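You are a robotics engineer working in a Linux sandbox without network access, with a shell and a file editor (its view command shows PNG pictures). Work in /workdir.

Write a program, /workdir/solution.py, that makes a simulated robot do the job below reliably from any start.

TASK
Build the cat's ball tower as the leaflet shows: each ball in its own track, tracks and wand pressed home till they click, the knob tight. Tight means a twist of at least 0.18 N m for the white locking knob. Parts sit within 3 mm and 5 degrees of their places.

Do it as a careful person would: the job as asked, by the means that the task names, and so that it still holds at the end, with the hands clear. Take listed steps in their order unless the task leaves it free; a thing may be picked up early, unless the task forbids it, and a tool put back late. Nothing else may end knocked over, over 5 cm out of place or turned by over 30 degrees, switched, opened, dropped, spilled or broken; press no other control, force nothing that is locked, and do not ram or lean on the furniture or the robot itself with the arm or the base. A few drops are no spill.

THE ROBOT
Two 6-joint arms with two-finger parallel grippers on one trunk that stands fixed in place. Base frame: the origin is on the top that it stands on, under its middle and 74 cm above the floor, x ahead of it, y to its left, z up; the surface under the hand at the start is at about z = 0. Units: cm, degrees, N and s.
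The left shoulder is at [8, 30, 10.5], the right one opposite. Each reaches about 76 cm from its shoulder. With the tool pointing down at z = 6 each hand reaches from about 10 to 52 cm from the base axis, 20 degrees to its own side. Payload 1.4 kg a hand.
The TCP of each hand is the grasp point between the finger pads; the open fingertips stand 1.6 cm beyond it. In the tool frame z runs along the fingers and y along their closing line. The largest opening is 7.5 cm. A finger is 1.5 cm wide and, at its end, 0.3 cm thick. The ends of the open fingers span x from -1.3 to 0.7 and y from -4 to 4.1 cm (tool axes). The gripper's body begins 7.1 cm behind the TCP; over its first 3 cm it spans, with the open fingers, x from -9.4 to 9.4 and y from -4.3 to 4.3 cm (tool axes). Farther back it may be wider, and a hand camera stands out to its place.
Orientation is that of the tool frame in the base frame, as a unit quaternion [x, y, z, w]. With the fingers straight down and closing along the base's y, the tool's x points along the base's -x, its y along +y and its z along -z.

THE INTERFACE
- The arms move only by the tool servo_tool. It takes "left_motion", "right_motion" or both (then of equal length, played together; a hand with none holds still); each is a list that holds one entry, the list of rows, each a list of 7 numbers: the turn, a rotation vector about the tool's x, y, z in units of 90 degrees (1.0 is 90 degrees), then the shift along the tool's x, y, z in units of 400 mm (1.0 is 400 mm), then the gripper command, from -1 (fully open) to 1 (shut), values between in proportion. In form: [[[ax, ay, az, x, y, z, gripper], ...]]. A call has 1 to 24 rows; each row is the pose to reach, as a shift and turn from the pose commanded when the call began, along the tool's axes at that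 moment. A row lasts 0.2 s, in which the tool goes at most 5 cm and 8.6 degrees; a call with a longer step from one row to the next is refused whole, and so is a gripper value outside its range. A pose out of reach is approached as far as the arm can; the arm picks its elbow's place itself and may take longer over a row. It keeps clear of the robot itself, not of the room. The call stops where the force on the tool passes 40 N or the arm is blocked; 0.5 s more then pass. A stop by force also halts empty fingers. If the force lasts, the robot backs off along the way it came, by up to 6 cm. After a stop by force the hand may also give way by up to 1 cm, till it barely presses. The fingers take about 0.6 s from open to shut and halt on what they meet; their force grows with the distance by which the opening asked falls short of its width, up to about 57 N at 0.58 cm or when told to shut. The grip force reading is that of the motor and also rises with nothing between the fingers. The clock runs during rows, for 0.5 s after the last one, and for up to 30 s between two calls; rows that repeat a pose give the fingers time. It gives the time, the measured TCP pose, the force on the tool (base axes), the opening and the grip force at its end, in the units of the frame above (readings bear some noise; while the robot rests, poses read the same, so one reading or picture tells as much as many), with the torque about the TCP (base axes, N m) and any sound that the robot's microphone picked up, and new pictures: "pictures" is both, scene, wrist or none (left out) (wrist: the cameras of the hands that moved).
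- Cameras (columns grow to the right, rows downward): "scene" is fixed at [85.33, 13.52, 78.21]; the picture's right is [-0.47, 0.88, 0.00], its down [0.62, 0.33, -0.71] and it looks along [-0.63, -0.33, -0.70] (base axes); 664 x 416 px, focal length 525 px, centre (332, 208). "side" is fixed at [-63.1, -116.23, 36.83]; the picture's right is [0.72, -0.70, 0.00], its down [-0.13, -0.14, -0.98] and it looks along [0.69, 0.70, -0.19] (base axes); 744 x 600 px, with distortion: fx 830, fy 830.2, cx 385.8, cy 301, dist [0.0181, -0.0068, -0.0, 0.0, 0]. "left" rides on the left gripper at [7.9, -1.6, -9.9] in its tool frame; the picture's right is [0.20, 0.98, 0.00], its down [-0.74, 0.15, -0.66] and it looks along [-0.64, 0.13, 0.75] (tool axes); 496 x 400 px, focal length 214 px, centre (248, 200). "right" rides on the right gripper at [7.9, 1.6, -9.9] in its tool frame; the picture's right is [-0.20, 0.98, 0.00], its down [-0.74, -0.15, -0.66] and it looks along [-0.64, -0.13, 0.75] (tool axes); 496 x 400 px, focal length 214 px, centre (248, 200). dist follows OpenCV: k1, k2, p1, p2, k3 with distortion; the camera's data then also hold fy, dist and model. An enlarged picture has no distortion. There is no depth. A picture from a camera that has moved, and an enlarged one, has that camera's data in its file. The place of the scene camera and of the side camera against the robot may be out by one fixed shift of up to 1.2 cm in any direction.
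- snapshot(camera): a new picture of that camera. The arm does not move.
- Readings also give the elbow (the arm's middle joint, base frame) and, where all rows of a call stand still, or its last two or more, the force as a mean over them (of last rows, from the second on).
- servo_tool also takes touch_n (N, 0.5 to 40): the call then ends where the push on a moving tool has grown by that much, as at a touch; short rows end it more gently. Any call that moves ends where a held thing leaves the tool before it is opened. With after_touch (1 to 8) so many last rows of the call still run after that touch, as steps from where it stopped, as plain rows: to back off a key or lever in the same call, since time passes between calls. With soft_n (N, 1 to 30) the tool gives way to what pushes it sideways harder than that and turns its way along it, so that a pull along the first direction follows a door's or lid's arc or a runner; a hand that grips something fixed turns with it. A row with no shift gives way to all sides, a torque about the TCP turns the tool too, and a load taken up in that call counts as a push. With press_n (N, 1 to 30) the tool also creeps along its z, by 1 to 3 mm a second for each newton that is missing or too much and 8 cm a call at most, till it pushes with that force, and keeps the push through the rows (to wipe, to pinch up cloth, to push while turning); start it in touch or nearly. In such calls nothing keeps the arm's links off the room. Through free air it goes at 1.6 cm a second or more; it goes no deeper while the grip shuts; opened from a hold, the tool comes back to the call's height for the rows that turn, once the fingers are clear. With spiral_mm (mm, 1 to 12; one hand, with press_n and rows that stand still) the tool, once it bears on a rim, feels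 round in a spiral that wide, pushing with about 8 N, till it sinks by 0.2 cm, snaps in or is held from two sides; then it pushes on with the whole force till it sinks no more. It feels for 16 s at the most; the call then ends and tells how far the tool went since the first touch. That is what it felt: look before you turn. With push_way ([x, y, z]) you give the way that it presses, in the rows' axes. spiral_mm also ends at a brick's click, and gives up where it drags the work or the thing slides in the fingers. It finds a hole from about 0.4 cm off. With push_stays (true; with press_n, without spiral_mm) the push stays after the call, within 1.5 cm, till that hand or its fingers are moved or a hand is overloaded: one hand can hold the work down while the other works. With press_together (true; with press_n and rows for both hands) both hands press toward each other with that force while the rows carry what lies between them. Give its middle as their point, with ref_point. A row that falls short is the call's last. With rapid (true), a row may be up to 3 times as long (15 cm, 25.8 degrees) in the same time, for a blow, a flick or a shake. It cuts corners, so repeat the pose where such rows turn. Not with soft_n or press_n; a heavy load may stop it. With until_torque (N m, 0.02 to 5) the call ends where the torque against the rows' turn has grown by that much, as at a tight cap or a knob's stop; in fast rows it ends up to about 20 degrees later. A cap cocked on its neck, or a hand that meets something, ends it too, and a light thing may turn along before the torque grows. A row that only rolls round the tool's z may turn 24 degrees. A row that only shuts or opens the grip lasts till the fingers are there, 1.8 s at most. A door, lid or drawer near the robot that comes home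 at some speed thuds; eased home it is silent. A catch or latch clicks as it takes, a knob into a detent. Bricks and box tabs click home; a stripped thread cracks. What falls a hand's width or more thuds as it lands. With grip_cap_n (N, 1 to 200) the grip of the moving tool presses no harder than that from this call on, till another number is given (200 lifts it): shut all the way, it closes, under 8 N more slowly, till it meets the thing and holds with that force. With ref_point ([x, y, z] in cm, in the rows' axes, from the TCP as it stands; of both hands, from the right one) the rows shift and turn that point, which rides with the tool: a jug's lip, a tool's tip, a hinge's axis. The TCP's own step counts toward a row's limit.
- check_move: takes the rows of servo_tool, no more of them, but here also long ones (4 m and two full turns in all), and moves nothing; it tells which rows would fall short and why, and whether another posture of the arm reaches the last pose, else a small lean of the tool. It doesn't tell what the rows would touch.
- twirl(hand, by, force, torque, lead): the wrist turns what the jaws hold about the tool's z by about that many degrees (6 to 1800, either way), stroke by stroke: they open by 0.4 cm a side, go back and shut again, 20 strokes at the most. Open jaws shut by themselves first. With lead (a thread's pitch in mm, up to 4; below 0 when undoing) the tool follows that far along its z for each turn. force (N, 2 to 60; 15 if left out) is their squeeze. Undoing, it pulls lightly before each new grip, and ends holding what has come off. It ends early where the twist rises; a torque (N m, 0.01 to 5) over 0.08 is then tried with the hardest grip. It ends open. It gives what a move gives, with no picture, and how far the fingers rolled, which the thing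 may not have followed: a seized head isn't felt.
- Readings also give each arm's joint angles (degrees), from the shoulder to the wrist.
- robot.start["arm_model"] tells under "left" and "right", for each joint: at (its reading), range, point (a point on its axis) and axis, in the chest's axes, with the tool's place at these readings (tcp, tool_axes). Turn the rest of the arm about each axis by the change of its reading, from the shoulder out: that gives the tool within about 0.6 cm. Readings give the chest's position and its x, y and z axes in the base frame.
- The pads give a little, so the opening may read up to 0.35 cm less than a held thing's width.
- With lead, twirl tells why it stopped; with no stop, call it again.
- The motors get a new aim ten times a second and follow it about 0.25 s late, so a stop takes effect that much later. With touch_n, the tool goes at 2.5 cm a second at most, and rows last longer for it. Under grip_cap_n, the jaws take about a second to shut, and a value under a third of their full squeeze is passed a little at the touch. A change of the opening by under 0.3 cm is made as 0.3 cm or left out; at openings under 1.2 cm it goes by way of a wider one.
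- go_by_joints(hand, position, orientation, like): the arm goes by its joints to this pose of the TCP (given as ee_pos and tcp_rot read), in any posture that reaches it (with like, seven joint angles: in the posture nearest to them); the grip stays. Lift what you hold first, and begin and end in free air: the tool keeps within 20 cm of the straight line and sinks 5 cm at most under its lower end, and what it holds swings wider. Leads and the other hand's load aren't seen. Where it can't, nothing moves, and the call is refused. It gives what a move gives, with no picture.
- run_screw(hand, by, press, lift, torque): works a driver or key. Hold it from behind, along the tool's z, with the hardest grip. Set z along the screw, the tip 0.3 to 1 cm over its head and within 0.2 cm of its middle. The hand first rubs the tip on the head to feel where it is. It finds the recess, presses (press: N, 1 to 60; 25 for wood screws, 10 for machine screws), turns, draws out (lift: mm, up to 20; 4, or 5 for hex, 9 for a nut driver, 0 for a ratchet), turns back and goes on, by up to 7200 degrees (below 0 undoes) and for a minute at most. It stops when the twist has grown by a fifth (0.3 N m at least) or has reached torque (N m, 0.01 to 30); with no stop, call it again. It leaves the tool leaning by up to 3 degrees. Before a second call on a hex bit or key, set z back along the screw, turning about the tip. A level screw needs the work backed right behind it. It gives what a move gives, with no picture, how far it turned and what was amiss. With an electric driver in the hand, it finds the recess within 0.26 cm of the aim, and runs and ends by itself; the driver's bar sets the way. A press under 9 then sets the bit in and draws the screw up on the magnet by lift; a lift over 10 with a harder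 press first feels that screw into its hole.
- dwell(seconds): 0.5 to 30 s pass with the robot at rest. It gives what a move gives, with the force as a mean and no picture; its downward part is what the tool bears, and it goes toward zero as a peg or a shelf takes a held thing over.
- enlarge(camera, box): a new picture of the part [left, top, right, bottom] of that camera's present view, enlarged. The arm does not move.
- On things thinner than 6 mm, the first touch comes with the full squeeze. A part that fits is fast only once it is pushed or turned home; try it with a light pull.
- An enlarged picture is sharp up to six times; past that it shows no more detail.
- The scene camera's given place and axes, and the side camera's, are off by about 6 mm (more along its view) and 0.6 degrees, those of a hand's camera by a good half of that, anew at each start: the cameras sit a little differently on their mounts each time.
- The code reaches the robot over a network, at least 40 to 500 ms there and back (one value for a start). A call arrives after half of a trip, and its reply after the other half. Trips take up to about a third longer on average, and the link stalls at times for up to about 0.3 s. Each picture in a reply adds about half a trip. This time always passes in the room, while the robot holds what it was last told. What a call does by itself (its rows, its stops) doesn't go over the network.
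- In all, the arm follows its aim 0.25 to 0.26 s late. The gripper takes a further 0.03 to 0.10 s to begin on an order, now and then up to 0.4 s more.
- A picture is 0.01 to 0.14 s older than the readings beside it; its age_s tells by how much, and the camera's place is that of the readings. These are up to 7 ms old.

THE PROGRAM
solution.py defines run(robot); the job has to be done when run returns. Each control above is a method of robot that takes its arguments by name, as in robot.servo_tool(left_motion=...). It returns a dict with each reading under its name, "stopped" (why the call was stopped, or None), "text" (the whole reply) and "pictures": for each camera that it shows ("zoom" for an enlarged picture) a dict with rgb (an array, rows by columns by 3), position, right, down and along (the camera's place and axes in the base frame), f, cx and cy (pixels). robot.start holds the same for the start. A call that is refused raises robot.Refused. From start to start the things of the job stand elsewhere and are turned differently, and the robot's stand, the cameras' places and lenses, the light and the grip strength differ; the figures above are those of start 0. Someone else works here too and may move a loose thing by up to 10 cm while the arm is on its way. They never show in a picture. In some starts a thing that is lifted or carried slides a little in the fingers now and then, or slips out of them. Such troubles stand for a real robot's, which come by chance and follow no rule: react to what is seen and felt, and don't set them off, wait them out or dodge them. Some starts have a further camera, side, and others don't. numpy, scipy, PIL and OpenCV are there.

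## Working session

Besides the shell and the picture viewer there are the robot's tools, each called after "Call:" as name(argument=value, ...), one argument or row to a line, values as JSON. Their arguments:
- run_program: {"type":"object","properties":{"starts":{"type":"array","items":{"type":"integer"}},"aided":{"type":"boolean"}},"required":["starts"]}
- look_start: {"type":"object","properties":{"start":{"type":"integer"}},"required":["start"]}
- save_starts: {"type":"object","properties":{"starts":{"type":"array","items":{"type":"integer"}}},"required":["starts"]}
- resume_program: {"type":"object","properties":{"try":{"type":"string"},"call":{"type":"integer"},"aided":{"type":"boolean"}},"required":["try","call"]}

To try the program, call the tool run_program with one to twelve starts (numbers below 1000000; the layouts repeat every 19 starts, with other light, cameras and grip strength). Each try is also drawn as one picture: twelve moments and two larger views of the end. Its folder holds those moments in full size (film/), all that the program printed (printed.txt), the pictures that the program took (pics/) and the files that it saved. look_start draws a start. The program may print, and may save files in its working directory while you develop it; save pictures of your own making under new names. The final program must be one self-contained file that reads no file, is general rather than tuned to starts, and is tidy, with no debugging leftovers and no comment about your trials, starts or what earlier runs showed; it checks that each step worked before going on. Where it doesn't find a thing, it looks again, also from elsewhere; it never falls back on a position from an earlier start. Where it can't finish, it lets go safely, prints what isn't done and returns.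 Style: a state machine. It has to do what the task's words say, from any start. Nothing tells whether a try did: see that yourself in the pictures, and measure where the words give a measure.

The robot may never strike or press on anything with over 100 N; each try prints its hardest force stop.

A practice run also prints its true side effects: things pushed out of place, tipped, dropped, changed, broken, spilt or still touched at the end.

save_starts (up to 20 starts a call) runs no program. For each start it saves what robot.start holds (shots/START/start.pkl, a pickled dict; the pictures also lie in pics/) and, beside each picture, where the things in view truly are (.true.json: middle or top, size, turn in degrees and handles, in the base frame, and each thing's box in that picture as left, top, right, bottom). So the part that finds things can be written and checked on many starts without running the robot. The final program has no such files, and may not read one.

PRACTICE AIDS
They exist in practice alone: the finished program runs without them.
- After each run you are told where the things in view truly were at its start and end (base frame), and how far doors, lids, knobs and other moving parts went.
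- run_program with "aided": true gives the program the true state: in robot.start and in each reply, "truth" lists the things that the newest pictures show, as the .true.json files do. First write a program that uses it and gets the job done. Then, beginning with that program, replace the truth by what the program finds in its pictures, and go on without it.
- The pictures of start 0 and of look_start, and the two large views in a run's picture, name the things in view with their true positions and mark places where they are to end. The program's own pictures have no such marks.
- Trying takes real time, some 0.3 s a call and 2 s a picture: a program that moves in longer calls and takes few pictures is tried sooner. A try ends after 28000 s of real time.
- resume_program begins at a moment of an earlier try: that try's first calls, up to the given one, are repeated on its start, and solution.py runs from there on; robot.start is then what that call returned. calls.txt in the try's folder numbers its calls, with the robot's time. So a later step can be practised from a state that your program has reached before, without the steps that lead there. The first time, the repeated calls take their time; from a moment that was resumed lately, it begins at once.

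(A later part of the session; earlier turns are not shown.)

```bash
cd /workdir/dev; cat p3_vision.py
```

```text
# ---------------------------------------------------------------- shapes

class Turned:
    """A turned solid about its z axis. The profile (radius, height) runs from its underside upwards."""

    CELL = 0.02

    def __init__(self, colour, profile):
        self.colour, self.profile = colour, np.array(profile, float)
        self.radius, self.top = self.profile.max(0)
        self.bottom = self.profile[:, 1].min()
        closed = np.vstack([[0, self.profile[0, 1]], self.profile, [0, self.profile[-1, 1]]]) - [0, self.bottom]
        solid = np.zeros((int((self.top - self.bottom) / self.CELL) + 6, int(self.radius / self.CELL) + 4), np.uint8)
        cv2.fillPoly(solid, [np.round(closed / self.CELL + [0, 2]).astype(np.int32)], 1)
        self.solid = cv2.erode(solid, np.ones((3, 3), np.uint8)) > 0

    def raised(self, height):
        return Turned(self.colour, self.profile + [0, height])

    def lumps(self, eye):
        """Point sets whose convex hulls make up the solid."""
        rings = [ring_points(radius, height, np.arange(48) * np.pi / 24) for radius, height in self.profile]
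        return [np.vstack(pair) for pair in zip(rings, rings[1:])]

    def edges(self, eye):
        """Points and tangents of the corners and side lines that are in view from the eye."""
        points, tangents = [], []
        for index, (radius, height) in enumerate(self.profile):
            count = int(np.clip(18 * radius, 20, 110))
            angles = (np.arange(count) + 0.37 * index) * 2 * np.pi / count
            points.append(ring_points(radius, height, angles))
            tangents.append(ring_points(1.0, 0.0, angles + np.pi / 2))
        bearing, distance = np.arctan2(eye[1], eye[0]), np.hypot(eye[0], eye[1])
        for (radius, low), (upper_radius, high) in zip(self.profile, self.profile[1:]):
            if radius == upper_radius and high > low + 0.5 and distance > radius:
                heights = np.arange(low + 0.15, high - 0.1, 0.2)
                for side in (-1, 1):
                    points.append(ring_points(radius, heights, bearing + side * np.arccos(radius / distance)))
                    tangents.append(np.tile(UP, (len(heights), 1)))
        points, tangents = np.vstack(points), np.vstack(tangents)
        march = points[:, None] + unit(eye - points)[:, None] * np.geomspace(0.05, 16, 70)[:, None]
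        rows = np.clip(np.round((march[..., 2] - self.bottom) / self.CELL + 2), 0, self.solid.shape[0] - 1)
        columns = np.minimum(np.round(np.hypot(march[..., 0], march[..., 1]) / self.CELL), self.solid.shape[1] - 1)
        seen = ~self.solid[rows.astype(int), columns.astype(int)].any(1)
        return points[seen], tangents[seen]


class Ball:
    def __init__(self, colour, radius, height):
        self.colour, self.radius, self.centre = colour, radius, height * UP
        self.top, self.bottom = height + radius, height - radius

    def raised(self, height):
        return Ball(self.colour, self.radius, self.centre[2] + height)

    def lumps(self, eye):
        return [self.edges(eye)[0]]

    def edges(self, eye):
        share = self.radius / np.linalg.norm(eye - self.centre)
        facing, angles = swing(UP, unit(eye - self.centre)), np.arange(60) * np.pi / 30
        rim = ring_points(self.radius * np.sqrt(1 - share ** 2), self.radius * share, angles)
        return self.centre + rim @ facing.T, ring_points(1.0, 0.0, angles + np.pi / 2) @ facing.T


def ring_points(radius, height, angle):
    return np.stack(np.broadcast_arrays(radius * np.cos(angle), radius * np.sin(angle), height), -1)


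def track_profile(radius, rim, floor, peg, peg_top, peg_chamfer):
    """A dish with a rim, a ball channel, a platform, a hub and a peg."""
    chamfer, inner, platform, hub, hub_top = 0.12, radius - 0.35, radius - 3.75, 2.1, floor + 4.2
    return [(radius, 0.1), (radius, rim - chamfer), (radius - chamfer, rim), (inner + chamfer, rim),
            (inner, rim - chamfer), (inner, floor), (platform, floor), (platform, floor + 1 - chamfer),
            (platform - chamfer, floor + 1), (hub, floor + 1), (hub, hub_top - chamfer), (hub - chamfer, hub_top),
            (peg, hub_top), (peg, peg_top - peg_chamfer), (peg - peg_chamfer, peg_top)]


SHAPES = {
    "foot": [Turned("purple", track_profile(8.85, 1.9, 0.7, 1.29, 5.9, 0.2))],
    "teal track": [Turned("teal", track_profile(7.65, 1.6, 0.4, 1.29, 5.6, 0.2))],
    "orange track": [Turned("orange", track_profile(6.45, 1.6, 0.4, 0.5, 7.4, 0.1))],
    "cover": [Turned("blue", [(5.2, 0), (5.2, 0.3), (1.8, 0.8), (1.8, 1.7), (1.7, 1.8), (0.625, 1.8)])],
    "knob": [Turned("white", [(1.65, 0), (1.7, 0.05), (1.7, 2.45), (1.65, 2.5), (0.3, 2.5)])],
    "wand": [Turned("red", [(0.7, 1.0), (0.7, 2.8)]), Ball("red", 1.2, 7.8)],
    "yellow ball": [Ball("yellow", 1.75, 1.75)],
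    "pink ball": [Ball("pink", 1.75, 1.75)],
    "green ball": [Ball("green", 1.75, 1.75)],
}

# Middle and half width of the hue (degrees), and least saturation.
COLOURS = {"red": (2, 10, 0.35), "orange": (23, 11, 0.27), "yellow": (52, 17, 0.27), "green": (131, 20, 0.33),
           "teal": (182, 17, 0.22), "blue": (220, 19, 0.22), "purple": (270, 22, 0.2), "pink": (326, 24, 0.22)}

# A finger's outline in the tool frame, y counted outwards from its pad: from its back, over its tip, to its far side.
FINGER = np.array([(0.66, 2.09, -4.6), (0.64, 0.69, -1.24), (0.63, 0.22, 1.44), (0.6, 0.0, 1.42),
                   (-0.53, -0.07, 1.23), (-4.45, 0.18, -2.99)])


def finger_points(outline, gap, side):
    return (np.asarray(outline) + [0, gap / 2, 0]) * [1, side, 1]


def hand_lumps(gap):
    """The fingers and the gripper's body, as the hand camera sees them."""
    finger = [*FINGER, (0.8, 0.1, -7.0), (0.8, 2.5, -5.4), (0.8, 2.5, -7.5), (-8.0, 0.3, -7.0)]
    body = [(x, y, z) for x in (-9.0, 1.8) for y in (-5.0, 5.0) for z in (-7.0, -12.0)]
    return [finger_points(finger, gap, -1), finger_points(finger, gap, 1), np.array(body)]


# ---------------------------------------------------------------- pictures

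class Picture:
    """A picture with its camera's pose, and a mask of what hides the table in it."""

    def __init__(self, data):
        axes = Rotation.from_matrix(np.array([data["right"], data["down"], data["along"]]).T).as_matrix()
        self.camera = pose(axes, data["position"])
        self.f, self.centre = data["f"], np.array([data["cx"], data["cy"]]) - 0.5
        self.rgb = cv2.GaussianBlur(np.asarray(data["rgb"], np.float32), (0, 0), 0.7)
        self.hsv = cv2.cvtColor(self.rgb, cv2.COLOR_RGB2HSV)
        self.hidden = np.zeros(self.rgb.shape[:2], np.float32)
        self.tints = {}

    def blend(self, pictures):
        self.rgb = np.mean([picture.rgb for picture in pictures], 0)
        self.hsv = cv2.cvtColor(self.rgb, cv2.COLOR_RGB2HSV)

    def project(self, points):
        local = carry(inverse(self.camera), points)
        return self.f * local[..., :2] / np.maximum(local[..., 2:], 0.3) + self.centre

    def scale(self, point):
        """Pixels for a cm at that place."""
        return self.f / max(carry(inverse(self.camera), point)[2], 3.0)

    def tint(self, colour):
        """How surely each pixel has that colour, from 0 to 1."""
        if colour not in self.tints:
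            hue, saturation, value = np.moveaxis(self.hsv, 2, 0)
            if colour == "white":
                level = np.log(value + 20) / np.log(2.0) - 8.1
                self.tints[colour] = (1 + level / 1.5) * np.clip((0.4 - saturation) / 0.1, 0.7, 1)
            else:
                middle, width, least = COLOURS[colour]
                off = np.abs((hue - middle + 180) % 360 - 180)
                self.tints[colour] = (np.clip((width - off) / 4 + 0.5, 0, 1) * np.clip((saturation - least) / 0.1 + 0.5, 0, 1)
                                      * np.clip(value / 12 - 1, 0, 1))
        return self.tints[colour]

    def mask(self, lumps, frame):
        result = np.zeros(self.hidden.shape, np.float32)
        for lump in lumps:
            pixels = np.round(16 * np.clip(self.project(carry(frame, lump)), -4000, 4000)).astype(np.int32)
            cv2.fillConvexPoly(result, cv2.convexHull(pixels), 1.0, shift=4)
        return result

    def shape_mask(self, shapes, frame):
        eye = carry(inverse(frame), self.camera[:3, 3])
        return self.mask([lump for shape in shapes for lump in shape.lumps(eye)], frame)

    def hide(self, mask, margin):
        self.hidden = np.maximum(self.hidden, grown(mask, margin))

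    def normals(self, points, tangents):
        pixels = self.project(points)
        along = unit(self.project(points + 0.02 * tangents) - pixels)
        return pixels, np.c_[along[:, 1], -along[:, 0]]

    def edge_strength(self, pixels, normals):
        step = np.linalg.norm(sample(self.rgb, pixels + normals) - sample(self.rgb, pixels - normals), axis=-1)
        return step / (sample(self.hsv[..., 2], pixels) + 40)

    def nearest_edges(self, pixels, normals, reach):
        """The offset of the nearest clear edge along each normal, and how far it can be trusted."""
        offsets = np.arange(-reach - 0.5, reach + 0.6, 0.5)
        strength = self.edge_strength(pixels[:, None] + normals[:, None] * offsets[:, None], 0.8 * normals[:, None])
        return peaks(strength, offsets, np.sqrt(np.minimum(strength, 0.3)) * np.exp(-2.5 * (offsets / reach) ** 2), 0.12)

    def best_shift(self, points, tangents, reach):
        """The shift, up to the reach along each axis, that best lays the points on edges of the picture."""
        normals, best = self.normals(points, tangents)[1], np.zeros(3)
        if len(points):
            cube, step = np.stack(np.meshgrid(*[np.arange(-8, 9)] * 3), -1).reshape(-1, 3), np.asarray(reach) / 8
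            for _ in range(3):
                shifts, width = best + step * cube, max(0.8 * step.max() * self.scale(points.mean(0)), 0.8)
                strength = self.edge_strength(self.project(points + shifts[:, None]), width * normals)
                merit = np.sqrt(np.minimum(strength, 0.5)).mean(1) - 0.02 * ((shifts / reach) ** 2).sum(1)
                best, step = shifts[merit.argmax()], step / 3.5
        return best

    def colour_edges(self, colour, pixels, outward, reach):
        """The offset along each outward normal at which the colour ends, and how far it can be trusted."""
        offsets = np.linspace(-reach, reach, 31)
        places = pixels[:, None] + outward[:, None] * offsets[:, None]
        steps = np.array([1.0, 2.0, 3.5]) * max(1.0, reach / 12)
        tint = self.tint(colour)
        drop = np.mean([sample(tint, places - step * outward[:, None]) - sample(tint, places + step * outward[:, None])
                        for step in steps], 0)
        drop *= 1 - sample(self.hidden, places + steps[-1] * outward[:, None], 1.0)
        return peaks(drop, offsets, drop * np.exp(-0.7 * (offsets / reach) ** 2), 0.8)


def sample(image, pixels, outside=0.0):
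    flat = np.asarray(pixels, np.float32).reshape(-1, 2)
    padded = np.zeros((-(-max(len(flat), 1) // 1024) * 1024, 2), np.float32)
    padded[:len(flat)] = flat
    values = cv2.remap(image, padded.reshape(-1, 1024, 2), None, cv2.INTER_LINEAR, borderValue=outside)
    return values.reshape(len(padded), -1)[:len(flat)].reshape(np.shape(pixels)[:-1] + image.shape[2:])


def grown(mask, margin):
    size = 2 * int(round(abs(margin))) + 1
    return (cv2.dilate if margin > 0 else cv2.erode)(mask, cv2.getStructuringElement(cv2.MORPH_ELLIPSE, (size, size)))


def peaks(values, offsets, merit, clear):
    """In each row the local maximum of the most merit: its offset, and a weight that is 1 from 'clear' on."""
    is_peak = (values[:, 1:-1] >= values[:, :-2]) & (values[:, 1:-1] > values[:, 2:])
    rows, best = np.arange(len(values)), (is_peak * merit[:, 1:-1]).argmax(1) + 1
    before, peak, after = (values[rows, best + k] for k in (-1, 0, 1))
    between = np.clip(0.5 * (before - after) / np.minimum(before - 2 * peak + after, -1e-6), -0.5, 0.5)
    weight = is_peak[rows, best - 1] * np.clip((peak / clear - 0.25) / 0.75, 0, 1)
    return offsets[best] + between * (offsets[1] - offsets[0]), weight


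# ---------------------------------------------------------------- fitting

def nudged(frame, change):
    """The frame shifted by the first three numbers, and tilted about x and y by the last two."""
    return pose(turn([change[3], change[4], 0.0]) @ frame[:3, :3], frame[:3, 3] + change[:3])


class Fit:
    """Fits a stack of shapes, lowest first, to a picture: place and tilt, each held loosely to a guess.

    spread tells how far the guess may be out: sideways, in height and in tilt.
    riders are shapes that sit loosely on the stack: they only hide a part of it.
    """

    def __init__(self, picture, shapes, guess, spread, riders=()):
        self.picture, self.shapes, self.guess, self.riders = picture, shapes, guess, riders
        self.spread = np.array(spread)[[0, 0, 1, 2, 2]]
        self.change, self.frame = np.zeros(5), guess
        self.scale = picture.scale(carry(guess, shapes[-1].top * UP / 2))
        if shapes[0].colour == "white":
            self.survey()
            shift = picture.best_shift(carry(guess, self.points), self.tangents @ guess[:3, :3].T, 2 * self.spread[:3])
            self.follow_edges(np.r_[shift, 0.0, 0.0])
        else:
            reach = max(2 * spread[0] * self.scale, 5.0)
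            while reach > 2.5:
                self.survey()
                self.follow_outline(reach)
                reach *= 0.55
        self.survey()
        starts = self.likely_tilts() if spread[2] > 0.6 * DEG else [self.change]
        self.support = self.follow_edges(max(map(self.follow_edges, starts), key=lambda trial: trial[0])[1])[0]
        doubts = np.sqrt(np.diag(np.linalg.inv(self.certainty)))
        self.doubt, self.tilt_doubt = doubts[:2].max(), doubts[3:].max()
        self.place, self.axis = self.frame[:3, 3], self.frame[:3, 2]
        self.survey()

    def survey(self):
        """Lists the edge points that are in view, and measures how well the colours agree."""
        picture = self.picture
        hidden = np.maximum(picture.hidden, grown(picture.shape_mask(self.riders, self.frame), 1 + 0.15 * self.scale))
        eye = carry(inverse(self.frame), picture.camera[:3, 3])
        self.outlines, found, in_view, coloured, whole = [], [], 0.0, 0.0, 0.0
        for shape in self.shapes[::-1]:
            mask = picture.shape_mask([shape], self.frame)
            points, tangents = shape.edges(eye)
            pixels, normals = picture.normals(carry(self.frame, points), tangents @ self.frame[:3, :3].T)
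            free = sum(sample(hidden, pixels + k * normals, 1.0) for k in (-3, 3)) < 0.01
            side = np.round(sample(mask, pixels - 1.5 * normals) - sample(mask, pixels + 1.5 * normals))
            rim = free & (side != 0)
            self.outlines.append((shape.colour, points[rim], tangents[rim] * side[rim, None]))
            found.append(np.c_[points, tangents][free])
            shown = grown(mask, -1) * (1 - hidden)
            in_view, whole = in_view + shown.sum(), whole + len(points)
            coloured += (shown * np.clip(picture.tint(shape.colour), 0, 1)).sum()
            hidden = np.maximum(hidden, grown(mask, 1))
        self.points, self.tangents = np.hsplit(np.vstack(found), 2)
        self.colour, self.seen = coloured / max(in_view, 1.0), len(self.points) / max(whole, 1.0)

    def view(self, points, tangents):
        """Pixels and normals of the edge points, and how a change of the pose moves them along the normals."""
        pixels, normals = self.picture.normals(carry(self.frame, points), tangents @ self.frame[:3, :3].T)
        moved = [self.picture.project(carry(nudged(self.frame, step), points)) for step in 1e-3 * np.eye(5)]
        return pixels, normals, np.array([((shift - pixels) * normals).sum(1) / 1e-3 for shift in moved]).T

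    def update(self, slopes, offsets, weights, noise, spread):
        """A robust least-squares step. Neighbouring points err alike, so they count for less."""
        step = np.zeros(5)
        for slack in (6, 3, 1.5, 1, 1):
            weight = 0.15 * weights / noise ** 2 / (1 + ((offsets - slopes @ step) / (slack * noise)) ** 2)
            self.certainty = slopes.T @ (slopes * weight[:, None]) + np.diag(spread ** -2.0)
            step = np.linalg.solve(self.certainty, slopes.T @ (weight * offsets) - self.change / spread ** 2)
        self.change = self.change + step
        self.frame = nudged(self.guess, self.change)

    def follow_outline(self, reach):
        parts = []
        for colour, points, tangents in self.outlines:
            pixels, outward, slopes = self.view(points, tangents)
            parts.append(np.column_stack([slopes, *self.picture.colour_edges(colour, pixels, outward, reach)]))
        table = np.vstack(parts)
        self.update(table[:, :5], table[:, 5], table[:, 6], max(reach / 8, 0.7), np.minimum(self.spread, [9, 9, 9, DEG, DEG]))

    def likely_tilts(self):
        """Changes that keep the outline where it is and best match the inner edges."""
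        tilts = np.linspace(-2.2, 2.2, 13) * self.spread[3]
        tilts = np.stack(np.meshgrid(tilts, tilts), -1).reshape(-1, 2)
        steps = np.c_[-tilts @ np.linalg.solve(self.certainty[:3, :3], self.certainty[:3, 3:]).T, tilts]
        pixels, normals, slopes = self.view(self.points, self.tangents)
        strength = self.picture.edge_strength(pixels + normals * (steps @ slopes.T)[..., None], 1.2 * normals)
        merit = np.sqrt(np.minimum(strength, 0.3)).sum(1).astype(np.float32).reshape(13, 13)
        merit *= merit >= cv2.dilate(merit, np.ones((3, 3), np.uint8))
        return [self.change, *(self.change + steps[np.argsort(-merit.ravel())[:3]])]

    def follow_edges(self, change):
        """The share of the edge points that find their edge, and the change that does it."""
        self.change, self.frame = change, nudged(self.guess, change)
        for reach in (3.5, 3, 2.5, 2, 2):
            pixels, normals, slopes = self.view(self.points, self.tangents)
            offsets, weights = self.picture.nearest_edges(pixels, normals, reach)
            self.update(slopes, offsets, weights, reach / 5, self.spread)
        return (weights * np.exp(-0.5 * (offsets / 0.8) ** 2)).sum() / max(len(weights), 1), self.change


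def camera_offset(picture, gap):
    """How far a hand camera, given in the tool frame, sits from its given place, judged by the open fingers."""
    points, tangents = [], []
    for side in (-1, 1):
        outline = finger_points(FINGER, gap, side)
        for first, second, count in zip(outline, outline[1:], (12, 10, 3, 5, 14)):
            points.append(np.linspace(first, second, count + 2)[1:-1])
            tangents.append(np.tile(unit(second - first), (count, 1)))
    points = np.vstack(points)
    normals = picture.normals(points, np.vstack(tangents))[1]
    best, cube = np.zeros(3), np.stack(np.meshgrid(*[np.arange(-10, 11)] * 3), -1).reshape(-1, 3)
    for step, width in ((0.12, 2.0), (0.025, 0.8)):
        offsets = best + step * cube
        strength = picture.edge_strength(picture.project(points - offsets[:, None]), width * normals)
        best = offsets[(np.sqrt(strength).mean(1) - 0.02 * (offsets ** 2).sum(1)).argmax()]
    return best


def search(picture, shape, floor, area):
    """Where on the floor, within the area (least and most x and y), a shape seems to stand: scores and places, best first."""
    height = floor + (shape.centre[2] if isinstance(shape, Ball) else shape.profile[shape.profile[:, 0] == shape.radius, 1].max())
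    cell = shape.radius / 9
    xs, ys = (np.arange(low - 14 * cell, high + 14 * cell, cell) for low, high in area)
    pixels = picture.project(np.stack(np.broadcast_arrays(xs[:, None], ys, height), -1))
    in_view = 1 - sample(picture.hidden, pixels, 1.0)
    tint = sample(picture.tint(shape.colour), pixels) * in_view
    grid = np.mgrid[-14:15, -14:15] / 9
    radii = np.hypot(*grid)

    def mean(region):
        kernel = region.astype(np.float32) / region.sum()
        share = cv2.filter2D(in_view, -1, kernel)
        return cv2.filter2D(tint, -1, kernel) / np.maximum(share, 0.05), np.minimum(share / 0.55, 1)

    ring = (radii >= 1.15) & (radii <= 1.55)
    (inner, inner_share), (around, around_share) = mean((radii >= 0.3) & (radii <= 0.9)), mean(ring)
    if shape.colour == "white":
        # Corners of white things look like a disc from one side only.
        halves = [ring & (grid[0] * np.cos(angle) + grid[1] * np.sin(angle) > 0) for angle in np.arange(8) * np.pi / 4]
        inner, around = 2 * inner, 2 * np.max([mean(half)[0] for half in halves], 0)
    score = ((inner - around) * inner_share * around_share)[14:-14, 14:-14]
    found = []
    for _ in range(3):
        row, column = np.unravel_index(score.argmax(), score.shape)
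        found.append((float(score[row, column]), np.array([xs[row + 14], ys[column + 14], floor])))
        score[max(row - 12, 0):row + 13, max(column - 12, 0):column + 13] = 0
    return found
```

```bash
cd /workdir/dev; cat p4_arm.py
```

```text
# ---------------------------------------------------------------- one arm

class Arm:
    """One hand and its camera. Poses given to it and by it are true ones, as far as it has learnt its errors."""

    def __init__(self, robot, hand):
        self.robot, self.hand = robot, hand
        self.link = Linkage(robot.start["arm_model"][hand], np.array(robot.start["chest position"]))
        self.band = np.radians([0.33, 0.72, 0.83, 0.63, 0.53, 0.45])
        self.lag = np.zeros(6)
        self.opening = WIDE_OPEN
        self.errors = np.zeros(15)
        self.doubt = np.diag(np.r_[np.radians([1, 1, 1, 1.5, 1.5, 1, 1, 1, 1, 1, 0.5, 0.5, 0.3, 0.3]), 0.3] ** 2)
        self.heard = []
        self.note(robot.start)
        self.lens = Picture(robot.start["pictures"][hand])
        self.given_mount = self.mount = inverse(self.frame) @ self.lens.camera

    # -- what the arm knows of itself

    def note(self, reply):
        def value(name):
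            return reply[f"{self.hand}_{name}"]
        self.joints = self.link.solve(pose(Rotation.from_quat(value("tcp_rot")).as_matrix(), value("ee_pos")))
        self.gap, self.force, self.moment = value("finger_gap"), np.array(value("ft_force")), np.array(value("moment"))
        if reply.get("heard"):
            self.heard.append(str(reply["heard"]))
        return reply

    def error_model(self, q):
        """Shift and turn of the tool for each error: joint offsets, sag, a tilted base, and a local rest."""
        slopes, frame = self.link.jacobian(q), self.link.forward(q)
        weight = np.cross(frame[:3, 2], 15 * UP) @ slopes[3:] - slopes[2]
        reach = frame[:3, 3] - np.r_[self.link.base, 0.0]
        base = np.array([np.r_[np.cross(axis, reach), axis] for axis in np.eye(3)[:2]]).T
        local = np.zeros((6, 3))
        local[3:, :2], local[2, 2] = about(2, q[0])[:, :2], 1
        return np.hstack([slopes, slopes[:, 1:5] * weight[1:5] / 25, base, local])

    def true_pose(self, q):
        frame, error = self.link.forward(q), self.error_model(q) @ self.errors
        return pose(turn(error[3:]) @ frame[:3, :3], frame[:3, 3] + error[:3])

    @property
    def frame(self):
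        return self.true_pose(self.joints)

    def solve(self, frame):
        q = self.link.solve(frame)
        for _ in range(2):
            error = self.error_model(q) @ self.errors
            q = self.link.solve(pose(turn(-error[3:]) @ frame[:3, :3], frame[:3, 3] - error[:3]))
        return q

    def learn(self, picture, frame, floor, floor_doubt):
        """Learns from a thing that stands level on a known floor. Tells whether it can be so."""
        model = self.error_model(picture.joints)
        rise = model[2] + np.cross(model[3:].T, frame[:3, 3] - picture.tool[:3, 3])[:, 2]
        slopes = np.vstack([rise, np.cross(model[3:].T, frame[:3, 2]).T[:2]])
        misfit = np.array([floor - frame[2, 3], -frame[0, 2], -frame[1, 2]])
        doubt = self.doubt + np.diag(np.r_[np.zeros(12), 0.2 * DEG, 0.2 * DEG, 0.06] ** 2)
        spread = slopes @ doubt @ slopes.T + np.diag([floor_doubt, 0.25 * DEG, 0.25 * DEG]) ** 2
        if misfit @ np.linalg.solve(spread, misfit) > 30:
            return False
        gain = doubt @ slopes.T @ np.linalg.inv(spread)
        self.errors, self.doubt = self.errors + gain @ misfit, doubt - gain @ slopes @ doubt
        self.locate(picture)
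        return True

    # -- looking

    def locate(self, picture):
        picture.tool = self.true_pose(picture.joints)
        picture.camera = picture.tool @ self.mount

    def picture(self, data):
        picture = Picture(data)
        picture.joints = self.link.solve(picture.camera @ inverse(self.given_mount))
        self.locate(picture)
        picture.hide(picture.mask(hand_lumps(self.gap), picture.tool), 2 + picture.f / 120)
        return picture

    def look(self, points=None):
        """A picture of the whole view, or an enlarged one of the part that holds the points."""
        if points is None:
            return self.picture(self.robot.snapshot(camera=self.hand)["pictures"][self.hand])
        self.lens.camera = self.frame @ self.mount
        pixels, size = self.lens.project(points), np.array(self.lens.hidden.shape[::-1])
        low, high = np.clip(pixels.min(0), 0, size), np.clip(pixels.max(0), 0, size)
        half = size * np.clip(((high - low) / size).max(), 0.25, 1) / 2
        middle = np.clip((low + high) / 2, half, size - half)
        box = [int(v) for v in (*(middle - half), *(middle + half))]
        return self.picture(self.robot.enlarge(camera=self.hand, box=box)["pictures"]["zoom"])

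    def find_mount(self, pictures):
        """Finds the camera's true place from the open fingers, which stand out in the mean of several pictures."""
        self.lens.blend(pictures)
        self.lens.camera = self.given_mount
        self.mount = shifted(self.given_mount, camera_offset(self.lens, self.gap))

    # -- moving

    def send(self, commands, opening, **options):
        """Plays joint commands, the first of which is in force now. Long steps are split."""
        frames = [self.link.forward(commands[0])]
        for first, second in zip(commands, commands[1:]):
            step = inverse(frames[-1]) @ self.link.forward(second)
            count = 1 + int(max(np.linalg.norm(step[:3, 3]) / 4.5, np.linalg.norm(turn_of(step[:3, :3])) / (7.5 * DEG)))
            frames += [self.link.forward(q) for q in np.linspace(first, second, count + 1)[1:]]
        self.opening = opening
        for begin in range(0, len(frames) - 1, 24):
            steps = [inverse(frames[begin]) @ frame for frame in frames[begin + 1:begin + 25]]
            rows = [[float(v) for v in (*turn_of(step[:3, :3]) / (90 * DEG), *step[:3, 3] / 40, 1 - 2 * opening / WIDE_OPEN)]
                    for step in steps]
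            reply = self.note(self.robot.servo_tool(**{f"{self.hand}_motion": [rows]}, **options))
            if reply["stopped"] or "press_n" in options:
                self.lag = np.zeros(6)
            if reply["stopped"]:
                break
        return reply

    def follow(self, frames, opening=None, rest=2, **options):
        """Goes through the poses. A joint trails its command by a dead band, so the command leads by as much."""
        anchor, commands = self.joints, [self.joints + self.lag]
        for frame in frames:
            change = self.solve(frame) - anchor
            moves = np.abs(change) > np.where(change * self.lag > 0, 0.02, 0.12) * DEG
            anchor, self.lag = anchor + moves * change, np.where(moves, np.sign(change) * self.band, self.lag)
            commands.append(anchor + self.lag)
        return self.send(commands + commands[-1:] * rest, self.opening if opening is None else opening, **options)

    def line(self, start, goal, pace):
        """Poses from one to the other, round the arm's base, a pace (cm) apart."""
        ends = []
        for frame in (start, goal):
            heading = self.link.heading(frame[:3, 3])
            ends += [np.array([heading, self.link.radius(frame[:3, 3]), frame[2, 3]]), about(2, -heading) @ frame[:3, :3]]
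        first, first_attitude, last, last_attitude = ends
        change, twist = last - first, turn_of(first_attitude.T @ last_attitude)
        length = max(np.linalg.norm(change * [max(first[1], last[1]), 1, 1]), 25 * np.linalg.norm(twist))
        frames = []
        for share in np.linspace(0, 1, 2 + int(length / pace))[1:]:
            heading, radius, height = first + share * change
            frames.append(pose(about(2, heading) @ first_attitude @ turn(share * twist), self.link.point(heading, radius, height)))
        return frames

    def go(self, goal, pace=2.0, **options):
        return self.follow(self.line(self.frame, goal, pace), **options)

    def settle(self, goal, pace=1.0, within=0.12, **options):
        for _ in range(3):
            reply = self.go(goal, pace, **options)
            if reply["stopped"] or np.linalg.norm(self.frame[:3, 3] - goal[:3, 3]) < within:
                break
        return reply

    def grip(self, opening, rows=4, **options):
        return self.send([self.joints + self.lag] * (rows + 1), opening, **options)

    def pushing(self, force):
        """Options for a call that pushes straight down."""
        return {"press_n": force, "push_way": [float(v) for v in -self.frame[2, :3]]}

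    def press(self, force, rows=8):
        return self.grip(self.opening, rows, **self.pushing(force))

    def orbit(self, centre, angle, step):
        """Poses that turn the hand about the vertical through the centre."""
        start = shifted(self.frame, -centre)
        return [shifted(pose(about(2, part)) @ start, centre) for part in np.linspace(0, angle, 2 + int(abs(angle) / step))[1:]]

    def rise(self, height):
        return self.settle(self.leaned(shifted(self.frame, height * UP)), 1.0, 0.8)

    # -- what it can reach

    def ease(self, frame):
        """How easily the arm takes a pose, in degrees: below zero it can't, or its camera comes too near its shoulder."""
        q = self.solve(frame)
        shoulder, elbow = self.link.chain(q)[0][:2]
        room = np.inf
        for point in carry(frame, [self.given_mount[:3, 3], (0, 0, 0)]):
            along = np.clip(np.dot(point - shoulder, unit(elbow - shoulder)), -self.link.shoulder_up, self.link.upper)
            nearest = shoulder + along * (unit(elbow - shoulder) if along > 0 else UP)
            room = min(room, np.linalg.norm(point - nearest) - 8.5)
        return min(self.link.slack(q) / DEG - 1.5, 3 * room)

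    def leaned(self, frame):
        """The pose, leaning out as much more as the arm needs to take it; unchanged if that doesn't help."""
        across = about(2, self.link.heading(frame[:3, 3]))[:, 1]
        for lean in np.arange(0, 60, 3) * DEG:
            trial = pose(turn(-lean * across) @ frame[:3, :3], frame[:3, 3])
            if self.ease(trial) > 0.5:
                return trial
        return frame
```

```bash
cd /workdir/dev; sed -n 1,420p p5_job.py
```

```text
# ---------------------------------------------------------------- the parts

# pad: the point in the tool frame that takes the part's axis at 'height'. width: what the fingers meet there.
# level: the height of the part's underside in the finished tower. lean: how far the hand may lean, in degrees.
# aim: how closely the part is centred over its seat. state: the state that puts it there.
Part = namedtuple("Part", "pad height width squeeze level lean aim state")
PARTS = {
    "yellow ball": Part((-0.15, 0, 0.8), 1.75, 3.5, 30, 0.7, 36, 0.3, "lay_ball"),
    "teal track": Part((-0.2, 0, 0.4), 3.2, 4.2, 60, 4.9, 30, 0.12, "press_track"),
    "pink ball": Part((-0.15, 0, 0.8), 1.75, 3.5, 30, 5.3, 36, 0.3, "lay_ball"),
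    "orange track": Part((-0.2, 0, 0.4), 3.2, 4.2, 60, 9.5, 30, 0.12, "press_track"),
    "green ball": Part((-0.15, 0, 0.8), 1.75, 3.5, 30, 9.9, 36, 0.3, "lay_ball"),
    "cover": Part((-0.1, 0, 1.0), 1.45, 3.6, 40, 14.1, 36, 0.12, "lay_cover"),
    "knob": Part((-0.15, 0, 0.6), 1.9, 3.4, 60, 15.9, 40, 0.08, "start_knob"),
    "wand": Part((-0.25, 0, 0.4), 7.8, 2.4, 60, 17.4, 55, 0.08, "plug_wand"),
}
CHANNELS = {"yellow ball": 6.8, "pink ball": 5.6, "green ball": 4.4}
TABLE = ((8.0, 44.5), (-74.0, 66.0))
TRAY_FLOOR = 0.4
LOOSE_TOP = 9.8
TIGHT = 0.18

HAND_POINTS = np.array([(x, side * y, z) for side in (-1, 1) for x, y, z in (
    (0.6, 3.0, 1.5), (-0.6, 3.0, 1.3), (0.6, 4.2, -1.5), (-3.0, 3.3, -1.5), (0.7, 5.4, -5.0), (-5.0, 3.5, -4.0), (-9.0, 4.3, -7.0),
    (1.5, 4.3, -7.1), (-3.5, 0.0, -7.1), (1.5, 0.0, -7.1), (5.5, 2.5, -8.0), (9.4, 3.5, -7.5), (9.4, 0.0, -7.5), (10.0, 2.5, -12.0))])


class Trouble(Exception):
    """A step did not work. It names the state that deals with it."""

    def __init__(self, reason, state):
        super().__init__(reason)
        self.state = state


def cage(shapes, frame, margin=0.0):
    """Points round the shapes at their top and bottom."""
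    angles = np.arange(16) * np.pi / 8
    rings = []
    for shape in shapes:
        tiers = [(shape.radius, shape.bottom), (shape.radius, shape.top)] if isinstance(shape, Ball) else shape.profile
        rings += [ring_points(radius + margin, height + k * margin / 2, angles) for radius, height in tiers for k in (-1, 1)]
    return carry(frame, np.vstack(rings))


def collides(points, shapes, place, margin):
    radius, height = np.hypot(*(points[:, :2] - place[:2]).T), points[:, 2] - place[2]
    tiers = np.vstack([[(shape.radius, shape.top)] if isinstance(shape, Ball) else shape.profile for shape in shapes])
    return bool(((radius[:, None] < tiers[:, 0] + margin) & (height[:, None] < tiers[:, 1] + min(margin, 1.2))).any())


# ---------------------------------------------------------------- the job

class Job:
    def __init__(self, robot):
        self.robot = robot
        self.arms = {hand: Arm(robot, hand) for hand in HANDS}
        self.arm = self.arms["right"]
        self.places, self.hints, self.built = {}, {}, []
        self.name = self.held = self.origin = None
        self.lean = self.twist = 0.0
        self.setbacks = 0
        self.free_twists = []

    def run(self):
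        state = "survey"
        while state != "done":
            state = self.step(state)

    def step(self, state):
        try:
            return getattr(self, state)()
        except (Trouble, self.robot.Refused) as trouble:
            print(f"{state}: {trouble}")
            self.setbacks += 1
            if state == "give_up":
                return "done"
            return getattr(trouble, "state", "let_go") if self.setbacks <= 14 else "give_up"

    # -- the scene

    def shapes(self, name):
        """A thing's shapes; the foot carries all that is built on it but the balls."""
        if name != "foot":
            return SHAPES[name]
        return SHAPES[name] + [shape.raised(PARTS[part].level) for part in self.built if part not in CHANNELS for shape in SHAPES[part]]

    def top(self, name):
        return max(shape.top for shape in self.shapes(name))

    def floor(self, name):
        return {"foot": 0.0, "wand": TRAY_FLOOR + 0.3}.get(name, TRAY_FLOOR)

    def missing(self):
        in_hand = [self.name] if self.held is not None else []
        return [name for name in ("foot", *PARTS) if name not in (*self.places, *self.built, *in_hand)]

    def lose(self, name):
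        self.hints[name] = [self.places.pop(name)]
        return Trouble(f"the {name} is not where it was", "search")

    def look(self, arm, points=None):
        """A picture in which what the hand holds counts as hiding the rest."""
        picture = arm.look(points)
        if self.held is not None and arm is self.arm:
            self.hide_part(picture, picture.tool @ self.held, 0.4)
        return picture

    def hide_part(self, picture, frame, margin):
        picture.hide(picture.shape_mask(SHAPES[self.name], frame), margin * picture.scale(frame[:3, 3]))

    def seek(self, picture, name, near=None, within=0.0):
        """Scores and rough places for the thing, from its colour alone, best first."""
        area = TABLE if near is None else [(middle - within, middle + within) for middle in near[:2]]
        shape = [shape for shape in self.shapes(name) if name != "foot" or shape.radius > 6][-1]
        return search(picture, shape, self.floor(name), area)

    def measure(self, arm, picture, name, rough, spread=None):
        """The thing's place from its edges, or None. Large things also show the arm its errors."""
        shapes = self.shapes(name)
        large = shapes[0].radius > 5
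        fit = Fit(picture, shapes[:3], pose(None, rough), spread or ((1.0, 0.7, 2 * DEG) if large else (1.0, 0.3, 0.3 * DEG)), shapes[3:])
        sure = fit.support > 0.55 if name == "knob" else fit.support > 0.3 and fit.colour > 0.55
        if not sure or fit.doubt > 0.2:
            return None
        seen = inverse(picture.camera) @ fit.frame
        if large and spread is None and fit.tilt_doubt < 0.45 * DEG:
            arm.learn(picture, fit.frame, self.floor(name), 0.08 if name == "foot" else 0.2)
        height = self.top(name) if name == "foot" else PARTS[name].height
        return carry(picture.camera @ seen, height * UP) - height * UP

    def sight(self, arm, name, guess):
        """The thing's place from an enlarged picture of where it is thought to be, or None."""
        picture = self.look(arm, cage(self.shapes(name), pose(None, guess), 1.5))
        score, rough = self.seek(picture, name, guess, 2.0)[0]
        place = self.measure(arm, picture, name, rough) if score > 0.3 and name != "knob" else None
        return self.measure(arm, picture, name, guess) if place is None else place

    def compare(self, frame):
        """Measures the part, thought to be at that pose, and the tower. Gives its true pose, or None if it isn't there."""
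        arm, name, foot = self.arm, self.name, self.places["foot"]
        tower, part = self.shapes("foot"), cage(SHAPES[name], frame, 0.8)
        picture = arm.look(np.vstack([part, cage(tower[max(min(len(tower) - 2, 2), 0):], pose(None, foot), 0.6)]))
        close = arm.look(part) if name in ("knob", "wand") else picture
        fit = Fit(close, SHAPES[name], frame, (0.4, 0.4, 0.1 * DEG if name in CHANNELS else 2 * DEG))
        seen = inverse(close.tool) @ fit.frame
        self.hide_part(picture, fit.frame, 0.2)
        place = self.measure(arm, picture, "foot", foot, (0.8, 0.12, 0.25 * DEG) if "track" in name else None)
        if place is None:
            raise self.lose("foot")
        self.places["foot"] = place
        return picture.tool @ seen if fit.support > 0.25 else None

    def inspect(self):
        """Measures the held part and the tower. Gives the part's offset from its seat."""
        self.check_hold()
        frame = self.compare(self.arm.frame @ self.held)
        if frame is None:
            raise Trouble(f"the {self.name} is not seen in the fingers", "let_go")
        self.held = inverse(self.arm.frame) @ frame
        return frame[:3, 3] - self.seat(self.arm, self.name)

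    def holding(self):
        return -0.55 < self.arm.gap - PARTS[self.name].width < 0.25

    def check_hold(self):
        if not self.holding():
            raise Trouble(f"the {self.name} is not in the fingers", "let_go")

    # -- getting about

    def envelope(self, arm, frame):
        points = HAND_POINTS
        if self.held is not None and arm is self.arm:
            points = np.vstack([points, cage(SHAPES[self.name], self.held)[::2], self.held[:3, 3]])
        return carry(frame, points)

    def obstructed(self, points, margin, spare=()):
        return any(collides(points, self.shapes(name), place, margin) for name, place in self.places.items() if name not in spare)

    def over_tower(self, points):
        """Whether the points clear the tower, even if it has been pushed a good way."""
        if "foot" in self.places:
            return not collides(points, self.shapes("foot"), self.places["foot"], 8.0)
        return points[:, 2].min() > self.top("foot") + 1.2

    def travel(self, arm, goal, **options):
        """Up, over everything, and down to the goal."""
        start = arm.frame
        if np.linalg.norm(start[:2, 3] - goal[:2, 3]) < 2.5 and angle_between(start[:3, 2], goal[:3, 2]) < 12 * DEG:
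            return arm.go(goal, 1.5, **options)
        for height in max(start[2, 3], goal[2, 3]) + np.arange(0, 30, 1.5):
            tops = [arm.leaned(shifted(frame, (height - frame[2, 3]) * UP)) for frame in (start, goal)]
            across = arm.line(*tops, 2.5)
            swept = np.vstack([self.envelope(arm, frame) for frame in [tops[0], *across]])
            if swept[:, 2].min() > LOOSE_TOP + 0.8 and self.over_tower(swept):
                across = [arm.leaned(frame) for frame in across]
                return arm.follow(arm.line(start, tops[0], 1.8) + across + arm.line(tops[1], goal, 1.8), **options)
        raise Trouble("there is no clear way for the hand", "give_up")

    def lookout(self, arm, heading, radius):
        """A pose to look from, clear of all things."""
        frame = arm.link.aimed(arm.link.point(heading, radius, 16.5), 4 * DEG)
        while not (self.envelope(arm, frame)[:, 2].min() > LOOSE_TOP + 0.8 and self.over_tower(self.envelope(arm, frame))):
            frame = shifted(frame, UP)
        return arm.leaned(frame)

    def park(self, arm):
        goal = self.lookout(arm, (70 if arm.hand == "left" else -70) * DEG, 25)
        if np.linalg.norm(arm.frame[:3, 3] - goal[:3, 3]) > 4:
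            self.travel(arm, goal)

    def make_room(self, arm):
        for other in self.arms.values():
            if other is not arm:
                self.park(other)

    # -- planning

    def hold_pose(self, arm, name, place, lean, twist=0.0):
        """The tool's pose when it holds the part upright with its underside at that place."""
        part = PARTS[name]
        return arm.link.aimed(place + part.height * UP, lean, twist) @ pose(None, -np.array(part.pad))

    def seat(self, arm, name):
        """Where the part's underside is to end. A ball goes to the near side of its channel if there is room for the hand."""
        foot = self.places["foot"]
        side = np.pi if arm.link.radius(foot) > 27 else 0.0
        return foot + PARTS[name].level * UP + ring_points(CHANNELS.get(name, 0.0), 0.0, arm.link.heading(foot) + side)

    def upright_at(self, place):
        """The tool's pose that holds the part upright at that place, as it now sits in the fingers."""
        rotation = self.hold_pose(self.arm, self.name, place, self.lean, self.twist)[:3, :3]
        if self.name not in CHANNELS:
            rotation = swing(rotation @ self.held[:3, 2], UP) @ rotation
        return pose(rotation, place - rotation @ self.held[:3, 3])

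    def over_seat(self, lift):
        return self.upright_at(self.seat(self.arm, self.name) + lift * UP)

    def approach_height(self, name):
        """How far over its grip the hand is clear of the part."""
        return self.top(name) - PARTS[name].height + 2.2

    def entry_height(self, name):
        """How far over its seat the part first touches the tower."""
        return 1.2 if name in CHANNELS else self.top("foot") - PARTS[name].level

    def plan(self, name):
        """Hand, lean and twist that suit both the place where the part lies and its seat."""
        options = []
        for arm in self.arms.values():
            for lean in np.arange(0, PARTS[name].lean + 1, 2) * DEG:
                seated = self.hold_pose(arm, name, self.seat(arm, name), lean)
                ease = min(arm.ease(seated), arm.ease(shifted(seated, (self.entry_height(name) + 1.0) * UP)))
                for twist in np.radians([0, 25, -25, 50, -50]) if ease > -3 else []:
                    grasp = self.hold_pose(arm, name, self.places[name], lean, twist)
                    points = carry(grasp, HAND_POINTS)
                    if points[:, 2][HAND_POINTS[:, 2] < -5].min() > 2.2 and not self.obstructed(points, 0.6, [name]):
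                        both = min(ease, arm.ease(grasp), arm.ease(shifted(grasp, self.approach_height(name) * UP)))
                        far = arm.link.radius(self.places[name]) + arm.link.radius(self.places["foot"])
                        options.append((min(both, 4.0) * 3 - (lean + abs(twist) / 2) / DEG / 4 - far / 8, both, arm.hand, lean, twist))
                        if both > 0:
                            break
        return max(options, default=None)

    def sweep(self, arm, lean):
        """The least and the most twist with which the hand can hold the knob on its stud."""
        limits = []
        for sign in (-1, 1):
            twist = 0.0
            while twist < 52 * DEG and all(
                    arm.ease(self.hold_pose(arm, "knob", self.seat(arm, "knob") + lift * UP, lean, sign * (twist + 5 * DEG))) > 2
                    for lift in (0.0, 1.5)):
                twist += 5 * DEG
            limits.append(sign * twist)
        return limits

    # -- states: finding things

    def survey(self):
        """Both hands look over the table from five sides, and learn their errors from the large parts."""
        sightings = {}
        for arm in self.arms.values():
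            sign, pictures = (1 if arm.hand == "left" else -1), []
            for heading in sign * np.radians([-56, -28, 0, 28, 56]):
                self.travel(arm, self.lookout(arm, heading, 23))
                pictures.append(self.robot.snapshot(camera=arm.hand)["pictures"][arm.hand])
            arm.find_mount([Picture(data) for data in (*pictures, self.robot.start["pictures"][arm.hand])])
            self.park(arm)
            pictures = [arm.picture(data) for data in pictures]
            for name in sorted(self.missing(), key=lambda name: -SHAPES[name][0].radius):
                for picture in pictures:
                    arm.locate(picture)
                    score, rough = self.seek(picture, name)[0]
                    distance = np.linalg.norm(rough - picture.camera[:3, 3])
                    if score > 0.35 and distance < 55:
                        place = None if name == "knob" else self.measure(arm, picture, name, rough)
                        sightings.setdefault(name, []).append((place is not None, score - distance / 100, tuple(rough if place is None else place)))
        for name, found in sightings.items():
            found.sort(reverse=True)
            self.hints[name] = [np.array(place) for _, _, place in found[:4]]
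            if found[0][0]:
                self.places[name] = self.hints[name][0]
        return "search"

    def viewpoints(self):
        """Hands, headings and radii to look from: at the hints first, then all over the table."""
        for name in self.missing():
            for hint in self.hints.get(name, []):
                if name in self.missing():
                    arm = min(self.arms.values(), key=lambda arm: arm.link.radius(hint))
                    yield arm, arm.link.heading(hint), np.clip(arm.link.radius(hint) - 4, 22, 40)
        for arm in self.arms.values():
            sign = 1 if arm.hand == "left" else -1
            for radius, order in ((22, -1), (35, 1)):
                for heading in order * sign * np.radians([-70, -42, -14, 14, 42, 70]):
                    yield arm, heading, radius

    def search(self):
        for arm, heading, radius in self.viewpoints():
            if not self.missing():
                break
            self.make_room(arm)
            self.travel(arm, self.lookout(arm, heading, radius))
            picture = self.look(arm)
            for name in self.missing():
                for score, rough in self.seek(picture, name):
                    if name not in self.places and score > 0.35 and np.linalg.norm(rough - picture.camera[:3, 3]) < 45:
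                        place = self.sight(arm, name, rough)
                        if place is not None:
                            self.places[name] = place
        for name in {"foot", self.name} & set(self.missing()):
            raise Trouble(f"the {name} can't be found", "give_up")
        return "choose" if self.held is None else "carry_over"

    # -- states: fetching a part

    def choose(self):
        self.name = next((name for name in PARTS if name not in self.built), None)
        if self.name is None:
            return "finish"
        if {"foot", self.name} & set(self.missing()):
            return "search"
        plan = self.plan(self.name)
        if plan is None:
            raise Trouble(f"no hand can bring the {self.name} to the tower", "give_up")
        _, _, hand, self.lean, self.twist = plan
        self.arm = self.arms[hand]
        self.make_room(self.arm)
        return "approach"

    def approach(self):
        """Comes down over the part in stages, looking at each."""
        arm, name = self.arm, self.name
        opening = min(PARTS[name].width + 2.6, WIDE_OPEN)
        clear = self.approach_height(name)
        for lift, tolerance in ((clear + 3, 2.5), (clear, 0.8), (0.0, 0.6)):
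            last = self.places[name]
            goal = shifted(self.hold_pose(arm, name, last, self.lean, self.twist), lift * UP)
            if lift > clear:
                self.travel(arm, arm.leaned(goal), opening=opening)
            else:
                arm.settle(goal, 0.8, 0.2)
            place = self.sight(arm, name, last)
            if place is None:
                arm.rise(clear + 3 - lift)
                raise self.lose(name)
            self.places[name] = place
            if np.linalg.norm(place[:2] - last[:2]) > tolerance:
                arm.rise(clear + 3 - lift)
                raise Trouble(f"the {name} has moved", "choose")
        return "grasp"

    def grasp(self):
        arm, name, part = self.arm, self.name, PARTS[self.name]
        self.origin = self.places.pop(name)
        self.take(self.origin)
        arm.go(shifted(arm.frame, 2.5 * UP), 0.7)
        self.check_hold()
        self.twist = self.sweep(arm, self.lean)[1] if name == "knob" else 0.0
        return "carry_over"

    def take(self, place):
        """Shuts the fingers on the part, which stands between them at that place."""
        arm, part = self.arm, PARTS[self.name]
        goal = self.hold_pose(arm, self.name, place, self.lean, self.twist)
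        if np.linalg.norm(goal[:3, 3] - arm.frame[:3, 3]) > 0.15:
            arm.settle(goal, 0.5, 0.15)
        self.held = inverse(arm.frame) @ pose(None, place)
        self.held[1, 3] -= carry(self.held, part.height * UP)[1]
        arm.grip(0.0, 6, grip_cap_n=part.squeeze)
        self.check_hold()

    def carry_over(self):
        arm = self.arm
        self.make_room(arm)
        self.travel(arm, arm.leaned(self.over_seat(self.top("foot") + 2.0 - PARTS[self.name].level)))
        if np.hypot(*self.inspect()[:2]) > 2.5:
            raise Trouble(f"the {self.name} is not yet over its seat", "carry_over")
        return "align"

    def align(self):
        entry = self.entry_height(self.name)
        for lift in (1.0, 0.5, 0.35, 0.35, 0.35, 0.35):
            self.arm.settle(self.over_seat(entry + lift), 0.5, 0.1)
            if np.hypot(*self.inspect()[:2]) < PARTS[self.name].aim and lift < 1:
                break
        return PARTS[self.name].state

    # -- states: putting it in

    def lower(self, lift, pace):
        """Lowers the part towards that height over its seat, and tells how far over it it has stayed."""
        self.arm.heard.clear()
        self.arm.go(self.over_seat(lift), pace)
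        self.check_hold()
        return carry(self.arm.frame, self.held[:3, 3])[2] - self.seat(self.arm, self.name)[2]
```

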